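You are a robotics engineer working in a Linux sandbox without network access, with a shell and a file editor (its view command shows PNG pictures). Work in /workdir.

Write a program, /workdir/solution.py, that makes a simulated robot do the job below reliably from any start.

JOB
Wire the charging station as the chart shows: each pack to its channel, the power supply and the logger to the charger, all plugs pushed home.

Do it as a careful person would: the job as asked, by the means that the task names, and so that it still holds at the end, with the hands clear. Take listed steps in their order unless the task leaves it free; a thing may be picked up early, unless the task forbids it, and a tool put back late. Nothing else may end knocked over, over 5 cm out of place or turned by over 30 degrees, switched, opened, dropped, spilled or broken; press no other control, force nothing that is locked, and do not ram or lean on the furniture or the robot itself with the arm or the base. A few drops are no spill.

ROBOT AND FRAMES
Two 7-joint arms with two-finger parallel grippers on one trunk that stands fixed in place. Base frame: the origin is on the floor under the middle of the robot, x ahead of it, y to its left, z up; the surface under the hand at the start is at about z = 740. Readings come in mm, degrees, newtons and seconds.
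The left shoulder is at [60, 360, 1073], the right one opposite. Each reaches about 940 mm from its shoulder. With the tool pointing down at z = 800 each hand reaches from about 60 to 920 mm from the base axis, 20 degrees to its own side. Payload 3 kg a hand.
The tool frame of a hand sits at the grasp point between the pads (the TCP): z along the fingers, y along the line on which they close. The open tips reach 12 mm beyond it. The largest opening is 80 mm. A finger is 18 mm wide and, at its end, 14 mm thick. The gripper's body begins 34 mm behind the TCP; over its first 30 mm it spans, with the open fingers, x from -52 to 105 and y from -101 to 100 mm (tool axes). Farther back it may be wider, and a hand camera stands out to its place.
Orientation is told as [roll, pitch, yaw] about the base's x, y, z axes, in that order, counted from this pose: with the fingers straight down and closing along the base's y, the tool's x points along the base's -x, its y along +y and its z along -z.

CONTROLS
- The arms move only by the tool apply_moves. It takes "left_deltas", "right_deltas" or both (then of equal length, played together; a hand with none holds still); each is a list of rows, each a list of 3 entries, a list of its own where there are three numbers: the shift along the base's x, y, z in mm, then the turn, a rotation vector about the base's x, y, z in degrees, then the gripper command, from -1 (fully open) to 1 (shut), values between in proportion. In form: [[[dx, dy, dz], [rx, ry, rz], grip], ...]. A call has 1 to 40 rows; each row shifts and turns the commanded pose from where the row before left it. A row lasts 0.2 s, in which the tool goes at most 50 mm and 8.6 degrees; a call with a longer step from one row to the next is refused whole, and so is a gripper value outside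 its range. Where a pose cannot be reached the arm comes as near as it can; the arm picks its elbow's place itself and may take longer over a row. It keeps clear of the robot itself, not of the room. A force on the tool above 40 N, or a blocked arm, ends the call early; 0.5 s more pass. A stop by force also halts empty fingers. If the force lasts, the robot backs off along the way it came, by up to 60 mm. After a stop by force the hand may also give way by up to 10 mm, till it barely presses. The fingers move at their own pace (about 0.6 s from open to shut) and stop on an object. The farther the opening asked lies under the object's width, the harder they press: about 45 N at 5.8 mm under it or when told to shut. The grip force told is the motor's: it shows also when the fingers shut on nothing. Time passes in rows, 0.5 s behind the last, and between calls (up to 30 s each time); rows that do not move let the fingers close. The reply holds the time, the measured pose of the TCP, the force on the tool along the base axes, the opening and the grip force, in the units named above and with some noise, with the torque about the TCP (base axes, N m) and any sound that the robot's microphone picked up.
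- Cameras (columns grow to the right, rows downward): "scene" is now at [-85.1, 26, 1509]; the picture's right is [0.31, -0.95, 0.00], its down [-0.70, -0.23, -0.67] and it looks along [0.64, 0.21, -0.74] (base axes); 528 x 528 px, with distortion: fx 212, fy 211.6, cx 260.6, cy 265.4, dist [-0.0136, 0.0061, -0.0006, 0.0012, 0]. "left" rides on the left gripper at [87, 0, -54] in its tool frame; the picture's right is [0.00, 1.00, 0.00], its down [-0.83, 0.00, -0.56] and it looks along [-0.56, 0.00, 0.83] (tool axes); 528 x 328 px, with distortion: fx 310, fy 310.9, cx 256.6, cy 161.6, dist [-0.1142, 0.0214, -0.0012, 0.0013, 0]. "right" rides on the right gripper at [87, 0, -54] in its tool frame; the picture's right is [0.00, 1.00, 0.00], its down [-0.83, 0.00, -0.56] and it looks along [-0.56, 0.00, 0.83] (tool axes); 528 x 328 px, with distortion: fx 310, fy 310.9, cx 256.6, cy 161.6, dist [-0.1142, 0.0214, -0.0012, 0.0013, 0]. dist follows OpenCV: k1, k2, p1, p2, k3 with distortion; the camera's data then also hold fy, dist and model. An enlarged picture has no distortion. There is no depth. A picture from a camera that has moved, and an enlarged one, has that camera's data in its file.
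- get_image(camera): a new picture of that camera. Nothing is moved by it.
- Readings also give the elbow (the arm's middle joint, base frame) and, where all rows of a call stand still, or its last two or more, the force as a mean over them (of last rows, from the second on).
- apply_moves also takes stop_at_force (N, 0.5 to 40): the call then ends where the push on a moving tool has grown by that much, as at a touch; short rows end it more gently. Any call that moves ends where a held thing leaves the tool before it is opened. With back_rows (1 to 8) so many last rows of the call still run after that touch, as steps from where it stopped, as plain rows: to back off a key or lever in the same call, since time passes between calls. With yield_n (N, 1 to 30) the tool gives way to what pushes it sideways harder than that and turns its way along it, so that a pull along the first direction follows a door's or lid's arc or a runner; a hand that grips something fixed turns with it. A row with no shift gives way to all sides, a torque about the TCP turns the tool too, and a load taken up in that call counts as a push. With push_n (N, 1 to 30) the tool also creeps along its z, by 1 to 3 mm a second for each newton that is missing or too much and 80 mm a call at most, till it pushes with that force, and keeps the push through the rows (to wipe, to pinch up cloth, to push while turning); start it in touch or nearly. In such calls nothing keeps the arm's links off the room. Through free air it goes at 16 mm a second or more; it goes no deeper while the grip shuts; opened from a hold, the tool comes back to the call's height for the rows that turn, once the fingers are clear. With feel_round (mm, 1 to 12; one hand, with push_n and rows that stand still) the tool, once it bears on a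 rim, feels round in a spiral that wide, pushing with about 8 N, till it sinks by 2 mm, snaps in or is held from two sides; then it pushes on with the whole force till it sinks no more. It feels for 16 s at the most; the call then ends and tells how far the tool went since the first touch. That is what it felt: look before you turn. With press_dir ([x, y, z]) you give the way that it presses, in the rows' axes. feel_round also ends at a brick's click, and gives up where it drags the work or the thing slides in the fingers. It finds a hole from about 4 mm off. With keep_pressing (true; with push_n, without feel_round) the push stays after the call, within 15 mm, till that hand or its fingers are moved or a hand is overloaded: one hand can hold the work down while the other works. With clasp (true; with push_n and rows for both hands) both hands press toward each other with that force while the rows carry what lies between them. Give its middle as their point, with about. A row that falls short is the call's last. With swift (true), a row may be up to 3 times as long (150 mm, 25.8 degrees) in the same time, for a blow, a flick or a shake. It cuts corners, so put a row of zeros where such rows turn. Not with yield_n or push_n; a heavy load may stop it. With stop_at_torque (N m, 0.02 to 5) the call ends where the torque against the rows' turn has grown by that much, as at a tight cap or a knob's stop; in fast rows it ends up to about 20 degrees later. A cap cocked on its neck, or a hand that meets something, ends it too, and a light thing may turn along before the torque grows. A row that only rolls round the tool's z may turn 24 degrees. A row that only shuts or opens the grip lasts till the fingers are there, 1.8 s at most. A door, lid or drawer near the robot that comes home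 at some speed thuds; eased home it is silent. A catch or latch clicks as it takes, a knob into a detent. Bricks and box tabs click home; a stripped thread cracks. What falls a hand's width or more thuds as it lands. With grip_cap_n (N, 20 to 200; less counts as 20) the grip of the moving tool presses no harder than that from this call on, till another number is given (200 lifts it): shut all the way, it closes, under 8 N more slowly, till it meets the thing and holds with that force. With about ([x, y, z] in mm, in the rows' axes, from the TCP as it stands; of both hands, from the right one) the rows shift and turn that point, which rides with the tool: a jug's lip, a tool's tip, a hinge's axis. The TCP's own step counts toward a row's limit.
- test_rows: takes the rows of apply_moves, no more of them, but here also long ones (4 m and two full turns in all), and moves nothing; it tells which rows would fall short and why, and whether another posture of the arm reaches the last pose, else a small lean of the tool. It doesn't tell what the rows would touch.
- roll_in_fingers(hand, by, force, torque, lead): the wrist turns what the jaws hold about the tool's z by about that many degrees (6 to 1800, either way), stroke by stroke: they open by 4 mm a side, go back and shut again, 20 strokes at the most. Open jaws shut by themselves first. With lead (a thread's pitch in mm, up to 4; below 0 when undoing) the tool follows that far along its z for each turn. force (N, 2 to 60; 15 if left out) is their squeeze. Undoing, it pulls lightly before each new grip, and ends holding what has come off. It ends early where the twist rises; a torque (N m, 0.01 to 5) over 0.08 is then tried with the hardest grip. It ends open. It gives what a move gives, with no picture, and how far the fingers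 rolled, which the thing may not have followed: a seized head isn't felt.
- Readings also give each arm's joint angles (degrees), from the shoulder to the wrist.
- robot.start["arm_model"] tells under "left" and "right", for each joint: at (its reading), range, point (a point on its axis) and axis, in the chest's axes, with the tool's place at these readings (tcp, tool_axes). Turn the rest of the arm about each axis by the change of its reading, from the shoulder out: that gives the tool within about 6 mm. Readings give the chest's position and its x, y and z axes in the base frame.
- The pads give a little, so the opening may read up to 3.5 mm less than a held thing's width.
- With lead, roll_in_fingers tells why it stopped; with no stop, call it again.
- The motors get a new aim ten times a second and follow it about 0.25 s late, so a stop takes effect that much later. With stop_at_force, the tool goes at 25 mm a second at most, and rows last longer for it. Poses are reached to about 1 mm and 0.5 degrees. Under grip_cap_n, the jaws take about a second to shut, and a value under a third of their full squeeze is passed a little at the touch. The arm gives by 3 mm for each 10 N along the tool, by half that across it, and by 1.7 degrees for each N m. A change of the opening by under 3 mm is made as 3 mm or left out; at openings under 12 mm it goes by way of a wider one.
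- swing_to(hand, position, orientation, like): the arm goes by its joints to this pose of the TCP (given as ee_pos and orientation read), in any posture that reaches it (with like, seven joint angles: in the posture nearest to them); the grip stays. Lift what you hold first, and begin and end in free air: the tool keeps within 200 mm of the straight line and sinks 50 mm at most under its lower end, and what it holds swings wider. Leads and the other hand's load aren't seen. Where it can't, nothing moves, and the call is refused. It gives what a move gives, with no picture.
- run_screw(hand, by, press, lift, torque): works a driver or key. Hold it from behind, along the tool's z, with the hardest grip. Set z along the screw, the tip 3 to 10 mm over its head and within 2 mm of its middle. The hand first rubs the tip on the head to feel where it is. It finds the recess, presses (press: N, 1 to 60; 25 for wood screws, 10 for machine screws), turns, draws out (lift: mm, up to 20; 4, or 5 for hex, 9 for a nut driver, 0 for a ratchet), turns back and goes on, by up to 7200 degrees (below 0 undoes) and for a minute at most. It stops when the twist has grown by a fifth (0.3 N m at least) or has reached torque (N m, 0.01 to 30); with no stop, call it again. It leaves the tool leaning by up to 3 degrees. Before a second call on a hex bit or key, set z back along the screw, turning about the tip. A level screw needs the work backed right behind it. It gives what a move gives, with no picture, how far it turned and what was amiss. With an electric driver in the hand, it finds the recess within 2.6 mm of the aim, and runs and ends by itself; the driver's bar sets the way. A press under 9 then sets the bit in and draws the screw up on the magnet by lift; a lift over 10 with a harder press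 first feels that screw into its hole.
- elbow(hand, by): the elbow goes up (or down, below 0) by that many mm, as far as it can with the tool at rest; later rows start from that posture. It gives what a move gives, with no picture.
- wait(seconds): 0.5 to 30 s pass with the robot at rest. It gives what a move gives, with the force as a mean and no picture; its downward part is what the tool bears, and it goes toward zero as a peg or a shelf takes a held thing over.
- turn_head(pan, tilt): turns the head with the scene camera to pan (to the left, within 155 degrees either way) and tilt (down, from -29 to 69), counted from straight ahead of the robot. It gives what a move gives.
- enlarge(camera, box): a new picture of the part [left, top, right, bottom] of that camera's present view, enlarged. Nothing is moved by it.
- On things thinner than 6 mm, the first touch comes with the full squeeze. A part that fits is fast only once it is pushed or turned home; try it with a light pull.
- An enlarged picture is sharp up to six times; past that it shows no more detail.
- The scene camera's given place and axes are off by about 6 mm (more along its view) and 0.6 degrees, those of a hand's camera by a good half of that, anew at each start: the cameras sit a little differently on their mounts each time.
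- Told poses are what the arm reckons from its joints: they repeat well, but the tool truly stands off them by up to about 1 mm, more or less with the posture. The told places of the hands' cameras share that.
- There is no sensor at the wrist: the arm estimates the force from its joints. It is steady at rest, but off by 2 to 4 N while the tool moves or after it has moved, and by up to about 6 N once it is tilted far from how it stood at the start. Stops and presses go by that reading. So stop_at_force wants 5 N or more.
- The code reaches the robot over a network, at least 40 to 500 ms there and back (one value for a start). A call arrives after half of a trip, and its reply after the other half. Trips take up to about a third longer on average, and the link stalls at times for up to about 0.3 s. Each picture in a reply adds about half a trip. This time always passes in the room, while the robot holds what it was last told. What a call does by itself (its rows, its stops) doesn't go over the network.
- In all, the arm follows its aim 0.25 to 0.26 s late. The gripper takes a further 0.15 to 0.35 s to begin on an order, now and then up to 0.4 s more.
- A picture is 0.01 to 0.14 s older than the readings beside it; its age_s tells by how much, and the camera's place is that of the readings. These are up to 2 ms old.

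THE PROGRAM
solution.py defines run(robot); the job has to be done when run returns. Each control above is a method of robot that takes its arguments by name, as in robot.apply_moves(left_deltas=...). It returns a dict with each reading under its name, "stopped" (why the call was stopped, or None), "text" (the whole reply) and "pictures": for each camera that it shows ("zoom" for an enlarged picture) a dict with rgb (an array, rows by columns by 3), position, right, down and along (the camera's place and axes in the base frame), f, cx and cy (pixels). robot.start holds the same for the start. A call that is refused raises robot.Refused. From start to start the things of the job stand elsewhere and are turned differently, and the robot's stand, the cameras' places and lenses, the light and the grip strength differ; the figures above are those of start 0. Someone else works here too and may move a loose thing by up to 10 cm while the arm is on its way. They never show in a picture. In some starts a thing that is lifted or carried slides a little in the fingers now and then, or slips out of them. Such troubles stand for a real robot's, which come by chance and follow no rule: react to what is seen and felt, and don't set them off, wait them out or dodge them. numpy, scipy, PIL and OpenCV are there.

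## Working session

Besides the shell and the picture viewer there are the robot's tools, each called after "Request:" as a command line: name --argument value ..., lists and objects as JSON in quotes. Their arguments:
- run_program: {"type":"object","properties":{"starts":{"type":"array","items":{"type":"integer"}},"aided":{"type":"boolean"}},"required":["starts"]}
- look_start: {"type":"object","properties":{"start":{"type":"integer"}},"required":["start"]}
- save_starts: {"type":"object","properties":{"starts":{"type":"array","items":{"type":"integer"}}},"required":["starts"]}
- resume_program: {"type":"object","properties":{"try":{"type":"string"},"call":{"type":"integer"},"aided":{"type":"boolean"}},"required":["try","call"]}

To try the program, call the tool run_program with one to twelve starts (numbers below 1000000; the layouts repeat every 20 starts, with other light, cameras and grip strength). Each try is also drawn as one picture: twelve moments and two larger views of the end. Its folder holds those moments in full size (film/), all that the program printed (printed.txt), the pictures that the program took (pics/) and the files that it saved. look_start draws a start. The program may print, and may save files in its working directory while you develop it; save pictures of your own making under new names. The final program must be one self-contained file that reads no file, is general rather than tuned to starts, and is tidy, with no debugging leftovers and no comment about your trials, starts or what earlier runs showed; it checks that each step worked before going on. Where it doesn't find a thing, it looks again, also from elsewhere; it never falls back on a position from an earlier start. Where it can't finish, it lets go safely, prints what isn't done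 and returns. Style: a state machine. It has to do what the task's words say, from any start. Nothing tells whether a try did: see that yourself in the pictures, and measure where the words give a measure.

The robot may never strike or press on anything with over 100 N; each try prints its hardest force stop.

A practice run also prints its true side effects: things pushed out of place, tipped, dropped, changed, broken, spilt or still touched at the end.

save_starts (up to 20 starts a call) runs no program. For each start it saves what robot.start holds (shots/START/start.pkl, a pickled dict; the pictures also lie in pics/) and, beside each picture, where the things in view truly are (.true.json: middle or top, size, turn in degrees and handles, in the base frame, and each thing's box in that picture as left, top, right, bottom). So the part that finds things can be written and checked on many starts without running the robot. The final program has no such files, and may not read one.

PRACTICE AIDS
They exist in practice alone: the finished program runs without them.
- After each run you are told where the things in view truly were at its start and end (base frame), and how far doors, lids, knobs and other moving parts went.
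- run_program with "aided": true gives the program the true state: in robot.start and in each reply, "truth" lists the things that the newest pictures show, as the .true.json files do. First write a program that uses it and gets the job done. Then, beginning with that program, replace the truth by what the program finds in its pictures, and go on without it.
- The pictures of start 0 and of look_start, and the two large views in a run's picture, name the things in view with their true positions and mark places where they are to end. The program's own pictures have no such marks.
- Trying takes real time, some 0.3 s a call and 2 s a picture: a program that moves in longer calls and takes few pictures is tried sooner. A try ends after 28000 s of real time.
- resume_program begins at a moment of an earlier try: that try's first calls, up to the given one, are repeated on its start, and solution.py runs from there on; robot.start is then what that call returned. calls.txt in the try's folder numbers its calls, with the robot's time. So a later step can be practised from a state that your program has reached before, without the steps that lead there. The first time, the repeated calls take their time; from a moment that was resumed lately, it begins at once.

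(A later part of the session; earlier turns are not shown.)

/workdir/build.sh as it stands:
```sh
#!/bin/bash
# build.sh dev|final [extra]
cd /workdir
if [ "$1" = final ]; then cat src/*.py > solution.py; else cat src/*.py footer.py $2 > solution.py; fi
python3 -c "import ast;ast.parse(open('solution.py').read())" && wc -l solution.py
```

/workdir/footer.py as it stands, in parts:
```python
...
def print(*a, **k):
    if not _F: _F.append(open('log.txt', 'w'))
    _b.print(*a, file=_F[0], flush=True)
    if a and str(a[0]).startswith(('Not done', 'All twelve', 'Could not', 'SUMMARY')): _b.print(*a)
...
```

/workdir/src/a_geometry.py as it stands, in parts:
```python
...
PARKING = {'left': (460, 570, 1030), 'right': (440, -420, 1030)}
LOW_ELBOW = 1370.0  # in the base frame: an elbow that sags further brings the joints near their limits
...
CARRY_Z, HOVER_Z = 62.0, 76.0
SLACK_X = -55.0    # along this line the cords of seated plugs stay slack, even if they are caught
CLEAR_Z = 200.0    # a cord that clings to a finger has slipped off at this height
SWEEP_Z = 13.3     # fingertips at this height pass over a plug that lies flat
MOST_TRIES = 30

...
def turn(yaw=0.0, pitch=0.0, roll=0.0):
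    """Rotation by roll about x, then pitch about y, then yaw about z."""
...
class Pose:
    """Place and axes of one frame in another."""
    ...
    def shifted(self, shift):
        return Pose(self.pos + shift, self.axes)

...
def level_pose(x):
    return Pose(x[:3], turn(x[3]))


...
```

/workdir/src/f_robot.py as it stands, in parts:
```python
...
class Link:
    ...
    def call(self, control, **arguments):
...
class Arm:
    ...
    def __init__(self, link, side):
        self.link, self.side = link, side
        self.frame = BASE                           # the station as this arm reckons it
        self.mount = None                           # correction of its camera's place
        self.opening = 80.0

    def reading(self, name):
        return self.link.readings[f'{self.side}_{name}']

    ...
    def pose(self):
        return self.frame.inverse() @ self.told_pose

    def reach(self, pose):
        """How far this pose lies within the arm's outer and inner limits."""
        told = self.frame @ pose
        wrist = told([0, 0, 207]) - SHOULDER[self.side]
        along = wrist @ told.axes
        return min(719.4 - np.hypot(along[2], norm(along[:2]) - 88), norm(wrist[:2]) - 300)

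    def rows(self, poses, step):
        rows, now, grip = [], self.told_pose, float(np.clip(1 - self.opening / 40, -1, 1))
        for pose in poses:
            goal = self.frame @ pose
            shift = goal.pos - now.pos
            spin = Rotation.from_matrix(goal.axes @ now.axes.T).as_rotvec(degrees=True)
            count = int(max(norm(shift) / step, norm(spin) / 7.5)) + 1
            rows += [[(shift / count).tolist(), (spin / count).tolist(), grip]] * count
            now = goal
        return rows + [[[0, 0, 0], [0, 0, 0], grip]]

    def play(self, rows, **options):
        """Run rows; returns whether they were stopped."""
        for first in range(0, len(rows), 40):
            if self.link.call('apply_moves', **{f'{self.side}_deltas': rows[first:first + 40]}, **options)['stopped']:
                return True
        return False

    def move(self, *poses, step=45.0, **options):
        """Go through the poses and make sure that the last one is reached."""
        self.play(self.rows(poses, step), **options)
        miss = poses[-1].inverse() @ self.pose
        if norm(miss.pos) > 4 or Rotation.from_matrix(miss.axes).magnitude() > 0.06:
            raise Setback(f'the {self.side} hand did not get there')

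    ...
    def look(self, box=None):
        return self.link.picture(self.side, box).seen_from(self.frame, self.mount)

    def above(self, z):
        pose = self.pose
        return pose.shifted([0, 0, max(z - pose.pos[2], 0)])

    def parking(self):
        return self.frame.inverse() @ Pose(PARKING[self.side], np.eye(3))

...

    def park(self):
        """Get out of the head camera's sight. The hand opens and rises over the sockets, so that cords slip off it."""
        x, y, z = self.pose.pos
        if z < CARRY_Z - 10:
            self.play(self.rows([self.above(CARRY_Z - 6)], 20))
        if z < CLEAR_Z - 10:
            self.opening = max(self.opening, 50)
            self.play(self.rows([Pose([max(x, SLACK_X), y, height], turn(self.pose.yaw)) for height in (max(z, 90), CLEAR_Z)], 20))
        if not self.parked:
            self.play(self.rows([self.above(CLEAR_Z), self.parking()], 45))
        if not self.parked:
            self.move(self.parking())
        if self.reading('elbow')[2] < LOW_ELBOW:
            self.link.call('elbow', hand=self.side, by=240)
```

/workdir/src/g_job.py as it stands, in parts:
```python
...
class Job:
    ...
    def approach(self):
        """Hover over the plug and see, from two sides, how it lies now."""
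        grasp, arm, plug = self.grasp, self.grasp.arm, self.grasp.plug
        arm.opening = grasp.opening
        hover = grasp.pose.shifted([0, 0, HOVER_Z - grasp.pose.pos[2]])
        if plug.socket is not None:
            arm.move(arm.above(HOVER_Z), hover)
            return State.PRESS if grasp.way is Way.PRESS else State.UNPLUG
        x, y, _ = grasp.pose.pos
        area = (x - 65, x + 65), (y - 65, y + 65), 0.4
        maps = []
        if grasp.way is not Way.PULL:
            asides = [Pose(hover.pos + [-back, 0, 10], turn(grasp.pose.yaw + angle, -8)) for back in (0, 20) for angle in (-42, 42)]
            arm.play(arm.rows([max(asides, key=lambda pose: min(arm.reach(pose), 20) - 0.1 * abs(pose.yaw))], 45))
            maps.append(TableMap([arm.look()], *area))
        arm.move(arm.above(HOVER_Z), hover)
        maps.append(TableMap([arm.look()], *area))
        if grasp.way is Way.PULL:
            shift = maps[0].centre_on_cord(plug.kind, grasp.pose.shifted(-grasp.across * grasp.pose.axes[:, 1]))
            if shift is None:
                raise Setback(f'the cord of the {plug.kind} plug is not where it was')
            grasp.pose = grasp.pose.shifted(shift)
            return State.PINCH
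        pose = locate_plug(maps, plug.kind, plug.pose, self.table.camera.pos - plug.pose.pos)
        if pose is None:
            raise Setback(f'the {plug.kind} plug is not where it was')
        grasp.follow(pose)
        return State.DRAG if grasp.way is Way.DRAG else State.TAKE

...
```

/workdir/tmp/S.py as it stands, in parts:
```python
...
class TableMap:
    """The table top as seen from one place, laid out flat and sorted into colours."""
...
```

```bash
cd /workdir && for r in 87 27; do grep -n -B14 "in the way" runs/024_start$r/log.txt | cut -c1-210; done; ls runs/024_start87/*sweep.jpg runs/024_start27/*sweep.jpg
```

```text
229-CHOOSE @c190
230-    rank 2b>5:24.7 1b>7:27.1 4a>8:27.3 1a>10:28.6 4b>11:28.8 3b>6:39.3
231-    0a:S2 0b:S4 1a:(-132,-188,-10) 1b:(-124,-140,-9) 2a:S1 2b:(-61,179,13) 3a:(-60,-274,10) 3b:(-68,-226,10) 4a:(-27,-126,8) 4b:(-20,-173,8) 5a:S0 5b:S3
232-    -> 2b yellow PLUG_IN goal 5 left cost 3.8 [-68.4 177.6  14.9] yaw 13 tilt 15 open 29   ENTRY [-1.8  7.8  0. ]
233-APPROACH @c190
234-   c191 t323.9 l n10 [-68.6 177.2  86. ] y-29 p-7.8 w 29.2 F [0.6, 1.7, 0.1] J 43 32 -35 124 46 29 -56   
235-   c193 t326.4 l n8 [-67.9 178.   76. ] y13 p-15.2 w 29.2 F [1.0, 1.3, 0.0] J 53 38 -41 126 56 18 -19   
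236-    near yellow [-64.5 178.8   9.5] 13 shift [-3.9 -0.6] 0 q 1 RAISED pitch 4 z 10
237-   c195 t328.9 l n2 [-67.9 177.9  76. ] y13 p-15.2 w 0.0 F [1.0, 1.4, 0.0] J 53 38 -41 126 56 18 -19   
238-   c196 t332.0 l n12 [-73.6 185.1  31.7] y13 p-11.0 w 0.0 F [-0.3, 1.0, 1.4] J 49 43 -37 123 59 21 -21 {'stop_at_force': 8}  
239-   c198 t333.5 l n3 [-71.9 177.2  31.5] y13 p-10.8 w 0.0 F [0.7, 1.7, 0.5] J 49 43 -37 122 59 21 -21 {'stop_at_force': 8}  
240-   c200 t335.6 l n2 [-71.7 177.2  31.8] y13 p-10.9 w 28.8 F [1.3, 3.1, 0.7] J 49 43 -37 122 59 21 -21   
241-    SWEEP extra 0
242-   c202 t337.0 l n7 [-71.9 177.4  26.7] y13 p-10.8 w 29.0 F [0.1, 2.1, 1.0] J 48 44 -36 122 60 21 -21 {'stop_at_force': 8} stopped in row 3 (left hand): the force on the tool passed its limit at 40 N (the r
243:TAKE: something is in the way of the yellow plug
--
432-CHOOSE @c346
433-    rank 2b>5:35.2 3b>6:37.6 3a>10:42.9
434-    0a:S2 0b:S4 1a:S9 1b:S7 2a:S1 2b:(-56,154,-30)C 3a:(-61,-274,9)C 3b:(-68,-226,10)C 4a:S8 4b:S11 5a:S0 5b:S3
435-    -> 2b yellow PLUG_IN goal 5 left cost 8.1 [-65.9 159.5  14.9] yaw -22 tilt 15 open 32  SLIDE ENTRY [-3.6 23.   0. ]
436-APPROACH @c346
437-   c347 t637.0 l n10 [-66.3 159.1  86.1] y20 p-8.0 w 32.0 F [0.2, 1.1, -0.3] J -12 28 18 124 -29 24 50   ['stops so far: 1, the hardest at 40 N']
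438-   c349 t639.6 l n8 [-65.2 160.4  75.6] y-22 p-15.0 w 32.0 F [-0.3, 2.6, 0.2] J -26 32 28 127 -40 13 13   ['stops so far: 1, the hardest at 40 N']
439-    near yellow [-55.1 154.3   6. ] -28 shift [1.2 0.2] 2 q 1 
440-   c351 t642.1 l n2 [-65.2 160.2  75.8] y-22 p-15.0 w 0.0 F [-0.1, 2.7, 0.1] J -26 32 28 127 -40 13 13   ['stops so far: 1, the hardest at 40 N']
441-   c352 t645.8 l n15 [-68.5 182.7  29.3] y-20 p-15.1 w 0.0 F [-0.1, 1.2, 0.3] J -22 38 20 126 -44 7 16 {'stop_at_force': 8}  ['stops so far: 1, the hardest at 40 N']
442-   c354 t647.9 l n6 [-64.5 160.3  28.5] y-20 p-15.1 w 0.0 F [1.2, 2.3, 0.0] J -18 38 19 124 -44 8 18 {'stop_at_force': 8}  ['stops so far: 1, the hardest at 40 N']
443-   c356 t649.5 l n2 [-64.4 160.4  28.5] y-20 p-15.1 w 31.9 F [0.9, 2.4, 0.2] J -18 38 19 124 -44 8 18   ['stops so far: 1, the hardest at 40 N']
444-    SWEEP extra 1.8
445-   c358 t651.0 l n7 [-64.4 159.5  23.6] y-20 p-15.1 w 31.9 F [0.7, 2.3, 0.4] J -17 38 18 124 -44 7 19 {'stop_at_force': 8} stopped in row 3 (left hand): the force on the tool changed by as much as was asked
446:TAKE: something is in the way of the yellow plug
230-CHOOSE @c191
231-    rank 0a>5:24.6 1a>7:27.0 1b>10:28.7 4a>8:29.1 4b>11:35.7 3b>6:45.9
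232-    0a:(-60,180,15) 0b:S1 1a:(-123,-140,-9) 1b:(-130,-188,-10) 2a:S2 2b:S4 3a:(-59,-274,10) 3b:(-67,-227,10) 4a:(-26,-126,8) 4b:(-19,-173,7) 5a:S3 5b:S0
233-    -> 0a yellow PLUG_IN goal 5 left cost 3.8 [-68.2 177.5  14.9] yaw 15 tilt 15 open 29   ENTRY [-2.1  7.7  0. ]
234-APPROACH @c191
235-   c192 t358.0 l n10 [-68.4 177.3  86.4] y-27 p-7.9 w 29.1 F [-2.8, 0.3, 0.3] J 30 28 -22 125 32 24 -45   ['stops so far: 1, the hardest at 40 N']
236-   c194 t360.8 l n8 [-67.9 177.2  76.2] y15 p-15.0 w 29.1 F [-0.4, 1.6, 0.2] J 43 33 -31 128 40 13 -5   ['stops so far: 1, the hardest at 40 N']
237-    near yellow [-65.1 178.6   9.5] 14 shift [-4.6 -1. ] -2 q 1 RAISED pitch 6 z 10
238-   c196 t363.6 l n2 [-67.9 177.1  76.3] y15 p-15.0 w 0.0 F [-0.4, 1.6, 0.3] J 43 33 -31 128 40 13 -6   ['stops so far: 1, the hardest at 40 N']
239-   c197 t366.8 l n12 [-74.1 185.   31. ] y13 p-9.2 w 0.0 F [-0.1, 0.9, 2.0] J 38 38 -27 124 42 17 -10 {'stop_at_force': 8}  ['stops so far: 1, the hardest at 40 N']
240-   c199 t368.6 l n3 [-72.4 176.7  32.3] y13 p-9.2 w 0.0 F [0.1, 1.3, 0.4] J 38 38 -27 124 42 18 -9 {'stop_at_force': 8}  ['stops so far: 1, the hardest at 40 N']
241-   c201 t370.6 l n2 [-72.3 177.   32.3] y13 p-9.2 w 28.8 F [0.1, 1.4, 0.5] J 38 38 -27 124 42 18 -9   ['stops so far: 1, the hardest at 40 N']
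242-    SWEEP extra 0
243-   c203 t372.5 l n7 [-71.2 177.1  26.2] y14 p-8.7 w 28.8 F [-1.0, 1.4, 1.5] J 37 39 -26 123 42 18 -10 {'stop_at_force': 8} stopped in row 3 (left hand): the force on the tool changed by as much as was asked
244:TAKE: something is in the way of the yellow plug
--
250-CHOOSE @c208
251-    rank 0a>5:33.8 1a>7:36.2 1b>10:37.9 4a>8:38.3 4b>11:44.9 3b>6:55.2
252-    0a:(-44,138,-8) 0b:S1 1a:(-123,-140,-9) 1b:(-130,-188,-10) 2a:S2 2b:S4 3a:(-59,-274,10) 3b:(-67,-227,10) 4a:(-26,-126,8) 4b:(-19,-173,7) 5a:S3 5b:S0
253-    -> 0a yellow PLUG_IN goal 5 left cost 8.0 [-54.6 140.   14.9] yaw 8 tilt 15 open 29   ENTRY [  1.9 -13.9   0. ]
254-APPROACH @c208
255-   c209 t386.0 l n11 [-55.  138.2  86.4] y-34 p-7.7 w 28.8 F [-1.7, 1.3, -1.4] J 45 34 -35 120 44 31 -56   ['stops so far: 1, the hardest at 40 N']
256-   c211 t388.8 l n8 [-53.9 141.1  76.1] y8 p-15.3 w 28.8 F [-1.2, 0.5, 3.2] J 55 40 -41 122 56 20 -20   ['stops so far: 1, the hardest at 40 N']
257-    near yellow [-45.  138.5   6. ] -7 shift [-1.2  0. ] 0 q 1 
258-   c213 t391.7 l n2 [-54.  141.   76.2] y8 p-15.3 w 0.0 F [-1.3, 0.5, 3.2] J 55 40 -41 122 56 20 -20   ['stops so far: 1, the hardest at 40 N']
259-   c214 t395.3 l n14 [-54.1 125.8  29.9] y9 p-14.7 w 0.0 F [-0.1, 1.6, 0.9] J 51 45 -34 119 60 17 -20 {'stop_at_force': 8}  ['stops so far: 1, the hardest at 40 N']
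260-   c216 t397.3 l n4 [-56.3 140.1  31.6] y8 p-14.8 w 0.0 F [1.2, -0.5, 0.0] J 50 44 -34 120 60 17 -22 {'stop_at_force': 8}  ['stops so far: 1, the hardest at 40 N']
261-   c218 t399.5 l n2 [-56.4 139.9  31.4] y8 p-15.3 w 28.8 F [1.7, -2.5, 0.4] J 50 44 -34 120 60 16 -22   ['stops so far: 1, the hardest at 40 N']
262-    SWEEP extra 3.5
263-   c220 t401.4 l n8 [-56.4 139.3  26.7] y9 p-15.0 w 28.8 F [0.6, 1.6, 3.5] J 49 45 -33 119 60 16 -22 {'stop_at_force': 8} stopped in row 3 (left hand): the force on the tool changed by as much as was asked;
264:TAKE: something is in the way of the yellow plug
runs/024_start27/d111_sweep.jpg
runs/024_start27/d128_sweep.jpg
runs/024_start27/d145_sweep.jpg
runs/024_start27/d163_sweep.jpg
runs/024_start27/d202_sweep.jpg
runs/024_start27/d219_sweep.jpg
runs/024_start27/d236_sweep.jpg
runs/024_start27/d364_sweep.jpg
runs/024_start27/d381_sweep.jpg
runs/024_start27/d399_sweep.jpg
runs/024_start27/d416_sweep.jpg
runs/024_start87/d110_sweep.jpg
runs/024_start87/d127_sweep.jpg
runs/024_start87/d145_sweep.jpg
runs/024_start87/d162_sweep.jpg
runs/024_start87/d201_sweep.jpg
runs/024_start87/d250_sweep.jpg
runs/024_start87/d267_sweep.jpg
runs/024_start87/d285_sweep.jpg
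runs/024_start87/d302_sweep.jpg
runs/024_start87/d357_sweep.jpg
runs/024_start87/d374_sweep.jpg
runs/024_start87/d391_sweep.jpg
runs/024_start87/d408_sweep.jpg
runs/024_start87/d425_sweep.jpg
```

```bash
cd /workdir && python3 -c "
import cv2,numpy as np
fs=['runs/024_start87/d201_sweep.jpg','runs/024_start27/d202_sweep.jpg','runs/024_start27/d219_sweep.jpg','runs/024_start87/d357_sweep.jpg']
ims=[cv2.imread(f) for f in fs]; print([i.shape for i in ims])
w=1500
cv2.imwrite('tmp/m.png',np.vstack([cv2.resize(i,(w,int(i.shape[0]*w/i.shape[1]))) for i in ims]))"
```

```text
[(328, 1584, 3), (328, 1584, 3), (328, 1584, 3), (328, 1584, 3)]
```

View /workdir/tmp/m.png

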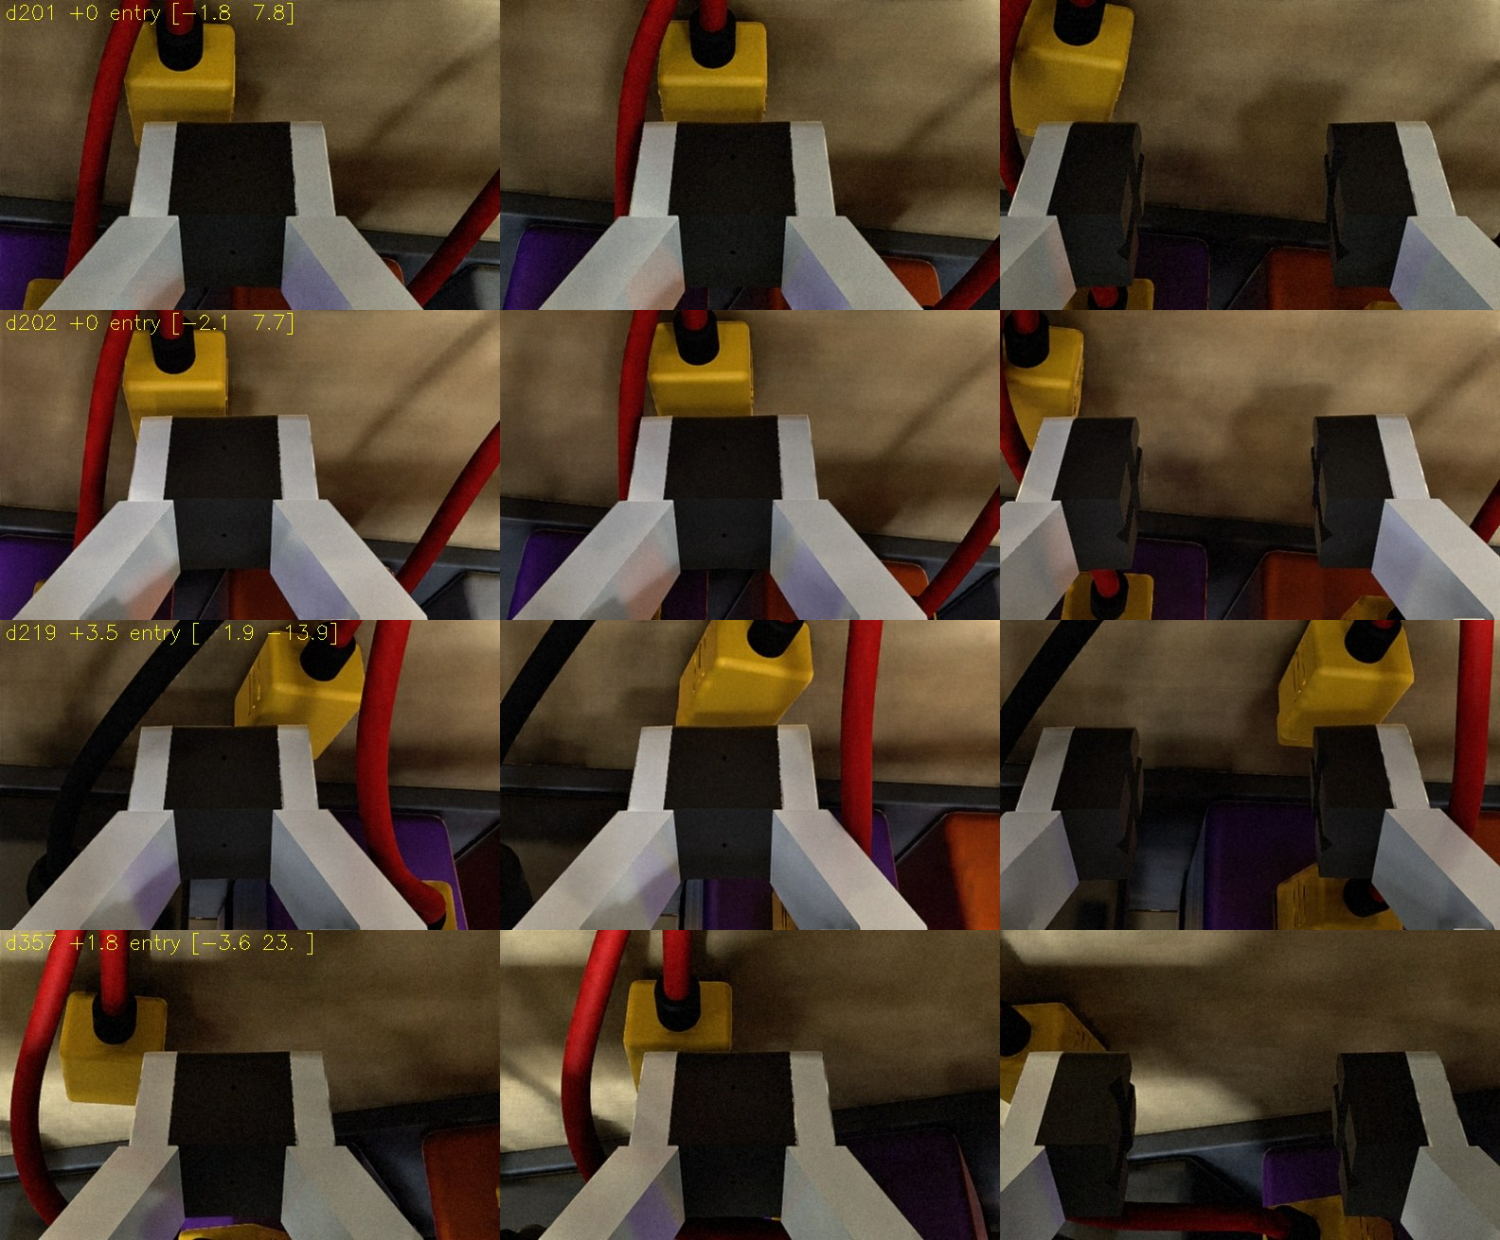

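```bash
cd /workdir && python3 - <<'E'
import re
p='src/f_robot.py'; s=open(p).read()
old=s[s.index("    def park(self):"):]
new='''    def park(self):
        """Get out of the head camera's sight. The hand opens and rises over the sockets, so that cords slip off it."""
        x, y, z = self.pose.pos
        if z < CARRY_Z - 10:
            self.play(self.rows([self.above(CARRY_Z - 6)], 20))
        if z < CLEAR_Z - 10:
            self.opening = max(self.opening, 50)
            rise = [Pose([max(x, SLACK_X), y, height], turn(self.pose.yaw)) for height in (max(z, 90), CLEAR_Z)]
            self.play(self.rows([self.within_reach(pose) for pose in rise], 20))
        if not self.parked:
            self.play(self.rows([self.above(CLEAR_Z), self.parking()], 45))
        if not self.parked and self.pose.pos[2] > CLEAR_Z - 40:
            self.link.call('swing_to', hand=self.side, position=list(PARKING[self.side]), orientation=[0, 0, 0],
                           like=self.start_posture)
        if not self.parked:
            self.move(self.parking())
        if self.reading('elbow')[2] < LOW_ELBOW:
            self.link.call('elbow', hand=self.side, by=240)


'''
s=s.replace(old,new)
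s=s.replace('''        self.opening = 80.0

''','''        self.opening = 80.0
        self.start_posture = list(self.reading('joint angles'))

''')
s=s.replace('''    def rows(self, poses, step):''','''    def within_reach(self, pose):
        """The pose, drawn back from the station where it would stretch the arm straight."""
        return max((pose.shifted([-back, 0, 0]) for back in range(0, 121, 10)), key=lambda near: min(self.reach(near), 15))

    def rows(self, poses, step):''')
open(p,'w').write(s)
p='src/g_job.py'; s=open(p).read()
old=s[s.index("            asides = ["):s.index("            maps.append(TableMap([arm.look()], *area))\n        arm.move(arm.above(HOVER_Z), hover)")]
new='''            asides = [Pose(hover.pos + [0, 0, 10], turn(grasp.pose.yaw + angle, -8)) for angle in (-42, 42)]
            aside = max(asides, key=lambda pose: min(arm.reach(pose), 20) - 0.1 * abs(pose.yaw))
            arm.play(arm.rows([arm.within_reach(aside)], 45))
'''
s=s.replace(old,new)
open(p,'w').write(s)
p='src/a_geometry.py'; s=open(p).read()
s=s.replace("MOST_TRIES = 30","MOST_TRIES = 40")
open(p,'w').write(s)
E
cat > x_park.py <<'E'


def _EXTRA(job):
    job.arms[1].frame = level_pose([701.1, 124., 739.7, 0.04])
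    job.arms[1].start_posture = [33.8, 8.7, 4.7, 112.6, -0.8, 58.7, 38.9]
    job.arms[1].park()
    print('SUMMARY', job.link.readings['text'])
E
./build.sh dev x_park.py; sed -n 44,52p runs/024_start67/calls.txt | cut -c1-150; python3 ends.py 023 70 75 86 87; for r in 70 75 86 87; do tail -1 runs/023_start$r/log.txt | cut -c1-200;  grep -E "^   c[0-9]+" runs/023_start$r/log.txt | tail -1 | cut -c1-30; done
```

```text
2109 solution.py
44 64.4 s apply_moves
45 64.8 s get_image
46 68.7 s apply_moves
47 70.5 s apply_moves
48 71.6 s apply_moves
49 73.1 s apply_moves
50 74.2 s apply_moves
51 75.6 s apply_moves
52 76.7 s apply_moves
All twelve plugs are home.
   c627 t1272.8 l n16 [-238.7 
Not done: the right plug is not home in channel 4, the inner right pack
   c548 t1059.5 r n14 [-160.2 
All twelve plugs are home.
   c565 t1319.4 l n15 [-190.2 
All twelve plugs are home.
   c980 t2054.7 l n11 [-240.8 
```

Request:
resume_program --try "024_start67" --call 48

```text
start 67: the program ran to its end; ended at 78 s after 2 calls; force stops 0; side effects: none; picture: runs/025_start67/film.png
truly, at the start (base frame, mm): black power lead middle [503.0, 149.0, 743.0]; black power plug middle [624.0, 175.0, 746.0], turned -89.0 degrees; black power plug middle [625.0, 127.0, 746.0], turned -89.0 degrees; red charging lead middle [498.0, 364.0, 743.0]; yellow charging plug middle [615.0, 404.0, 746.0], turned -85.0 degrees; yellow charging plug middle [620.0, 355.0, 746.0], turned -84.0 degrees; red charging lead middle [561.0, 325.0, 744.0]; yellow charging plug middle [677.0, 285.0, 746.0], turned -121.0 degrees; yellow charging plug middle [652.0, 243.0, 746.0], turned -121.0 degrees; red charging lead middle [452.0, -19.0, 743.0]; yellow charging plug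 middle [575.0, -15.0, 746.0], turned -100.0 degrees; yellow charging plug middle [567.0, -63.0, 746.0], turned -100.0 degrees; red charging lead middle [516.0, -147.0, 743.0]; yellow charging plug middle [631.0, -102.0, 746.0], turned -80.0 degrees; yellow charging plug middle [639.0, -149.0, 746.0], turned -80.0 degrees; white data lead middle [567.0, 9.0, 743.0]
truly, at the end (base frame, mm): black power lead middle [503.0, 149.0, 743.0]; black power plug middle [624.0, 175.0, 746.0], turned -89.0 degrees; black power plug middle [625.0, 127.0, 746.0], turned -89.0 degrees; red charging lead middle [498.0, 364.0, 743.0]; yellow charging plug middle [615.0, 404.0, 746.0], turned -85.0 degrees; yellow charging plug middle [620.0, 355.0, 746.0], turned -84.0 degrees; red charging lead middle [561.0, 325.0, 744.0]; yellow charging plug middle [677.0, 285.0, 746.0], turned -121.0 degrees; yellow charging plug middle [652.0, 243.0, 746.0], turned -121.0 degrees; red charging lead middle [452.0, -19.0, 743.0]; yellow charging plug middle [575.0, -15.0, 746.0], turned -100.0 degrees; yellow charging plug middle [567.0, -63.0, 746.0], turned -100.0 degrees; red charging lead middle [516.0, -147.0, 743.0]; yellow charging plug middle [631.0, -102.0, 746.0], turned -80.0 degrees; yellow charging plug middle [639.0, -149.0, 746.0], turned -80.0 degrees; white data lead middle [567.0, 9.0, 743.0]
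SUMMARY t: 78.3
left_ee_pos: [460.5, 570.1, 1029.3]
left_orientation: [-0.1, 0.1, 0.1]
left_wrist_force: [0.7, 0.4, -3.5]
left_wrist_torque: [-0.02, 0.0, -0.11]
left_width: 79.7
left_finger_force: 0.0
left_joint angles: [8.7, -16.3, -35.4, 139.7, -11.5, 54.3, -18.7]
left_elbow: [42.9, 411.0, 1395.0]
right_ee_pos: [440.3, -420.0, 1029.9]
right_orientation: [-0.1, -0.1, -0.2]
right_wrist_force: [1.7, -0.1, 0.5]
right_wrist_torque: [0.01, 0.2, -0.1]
right_width: 79.7
right_finger_force: 0.0
right_joint angles: [11.7, -27.5, -20.3, 151.3, -11.3, 55.1, 0.3]
right_elbow: [-10.0, -404.2, 1388.9]
chest position: [0.1, -0.0, 1073.0]
chest axes: [[1.0, -0.0001, 0.0001], [0.0001, 1.0, 0.0001], [-0.0001, -0.0001, 1.0]]
head pan, tilt: [11.8, 50.3]
```

```bash
cd /workdir && ./build.sh dev && cp -r src old/src_v5 && cp solution.py old/sol_026.py
```

```text
2102 solution.py
```

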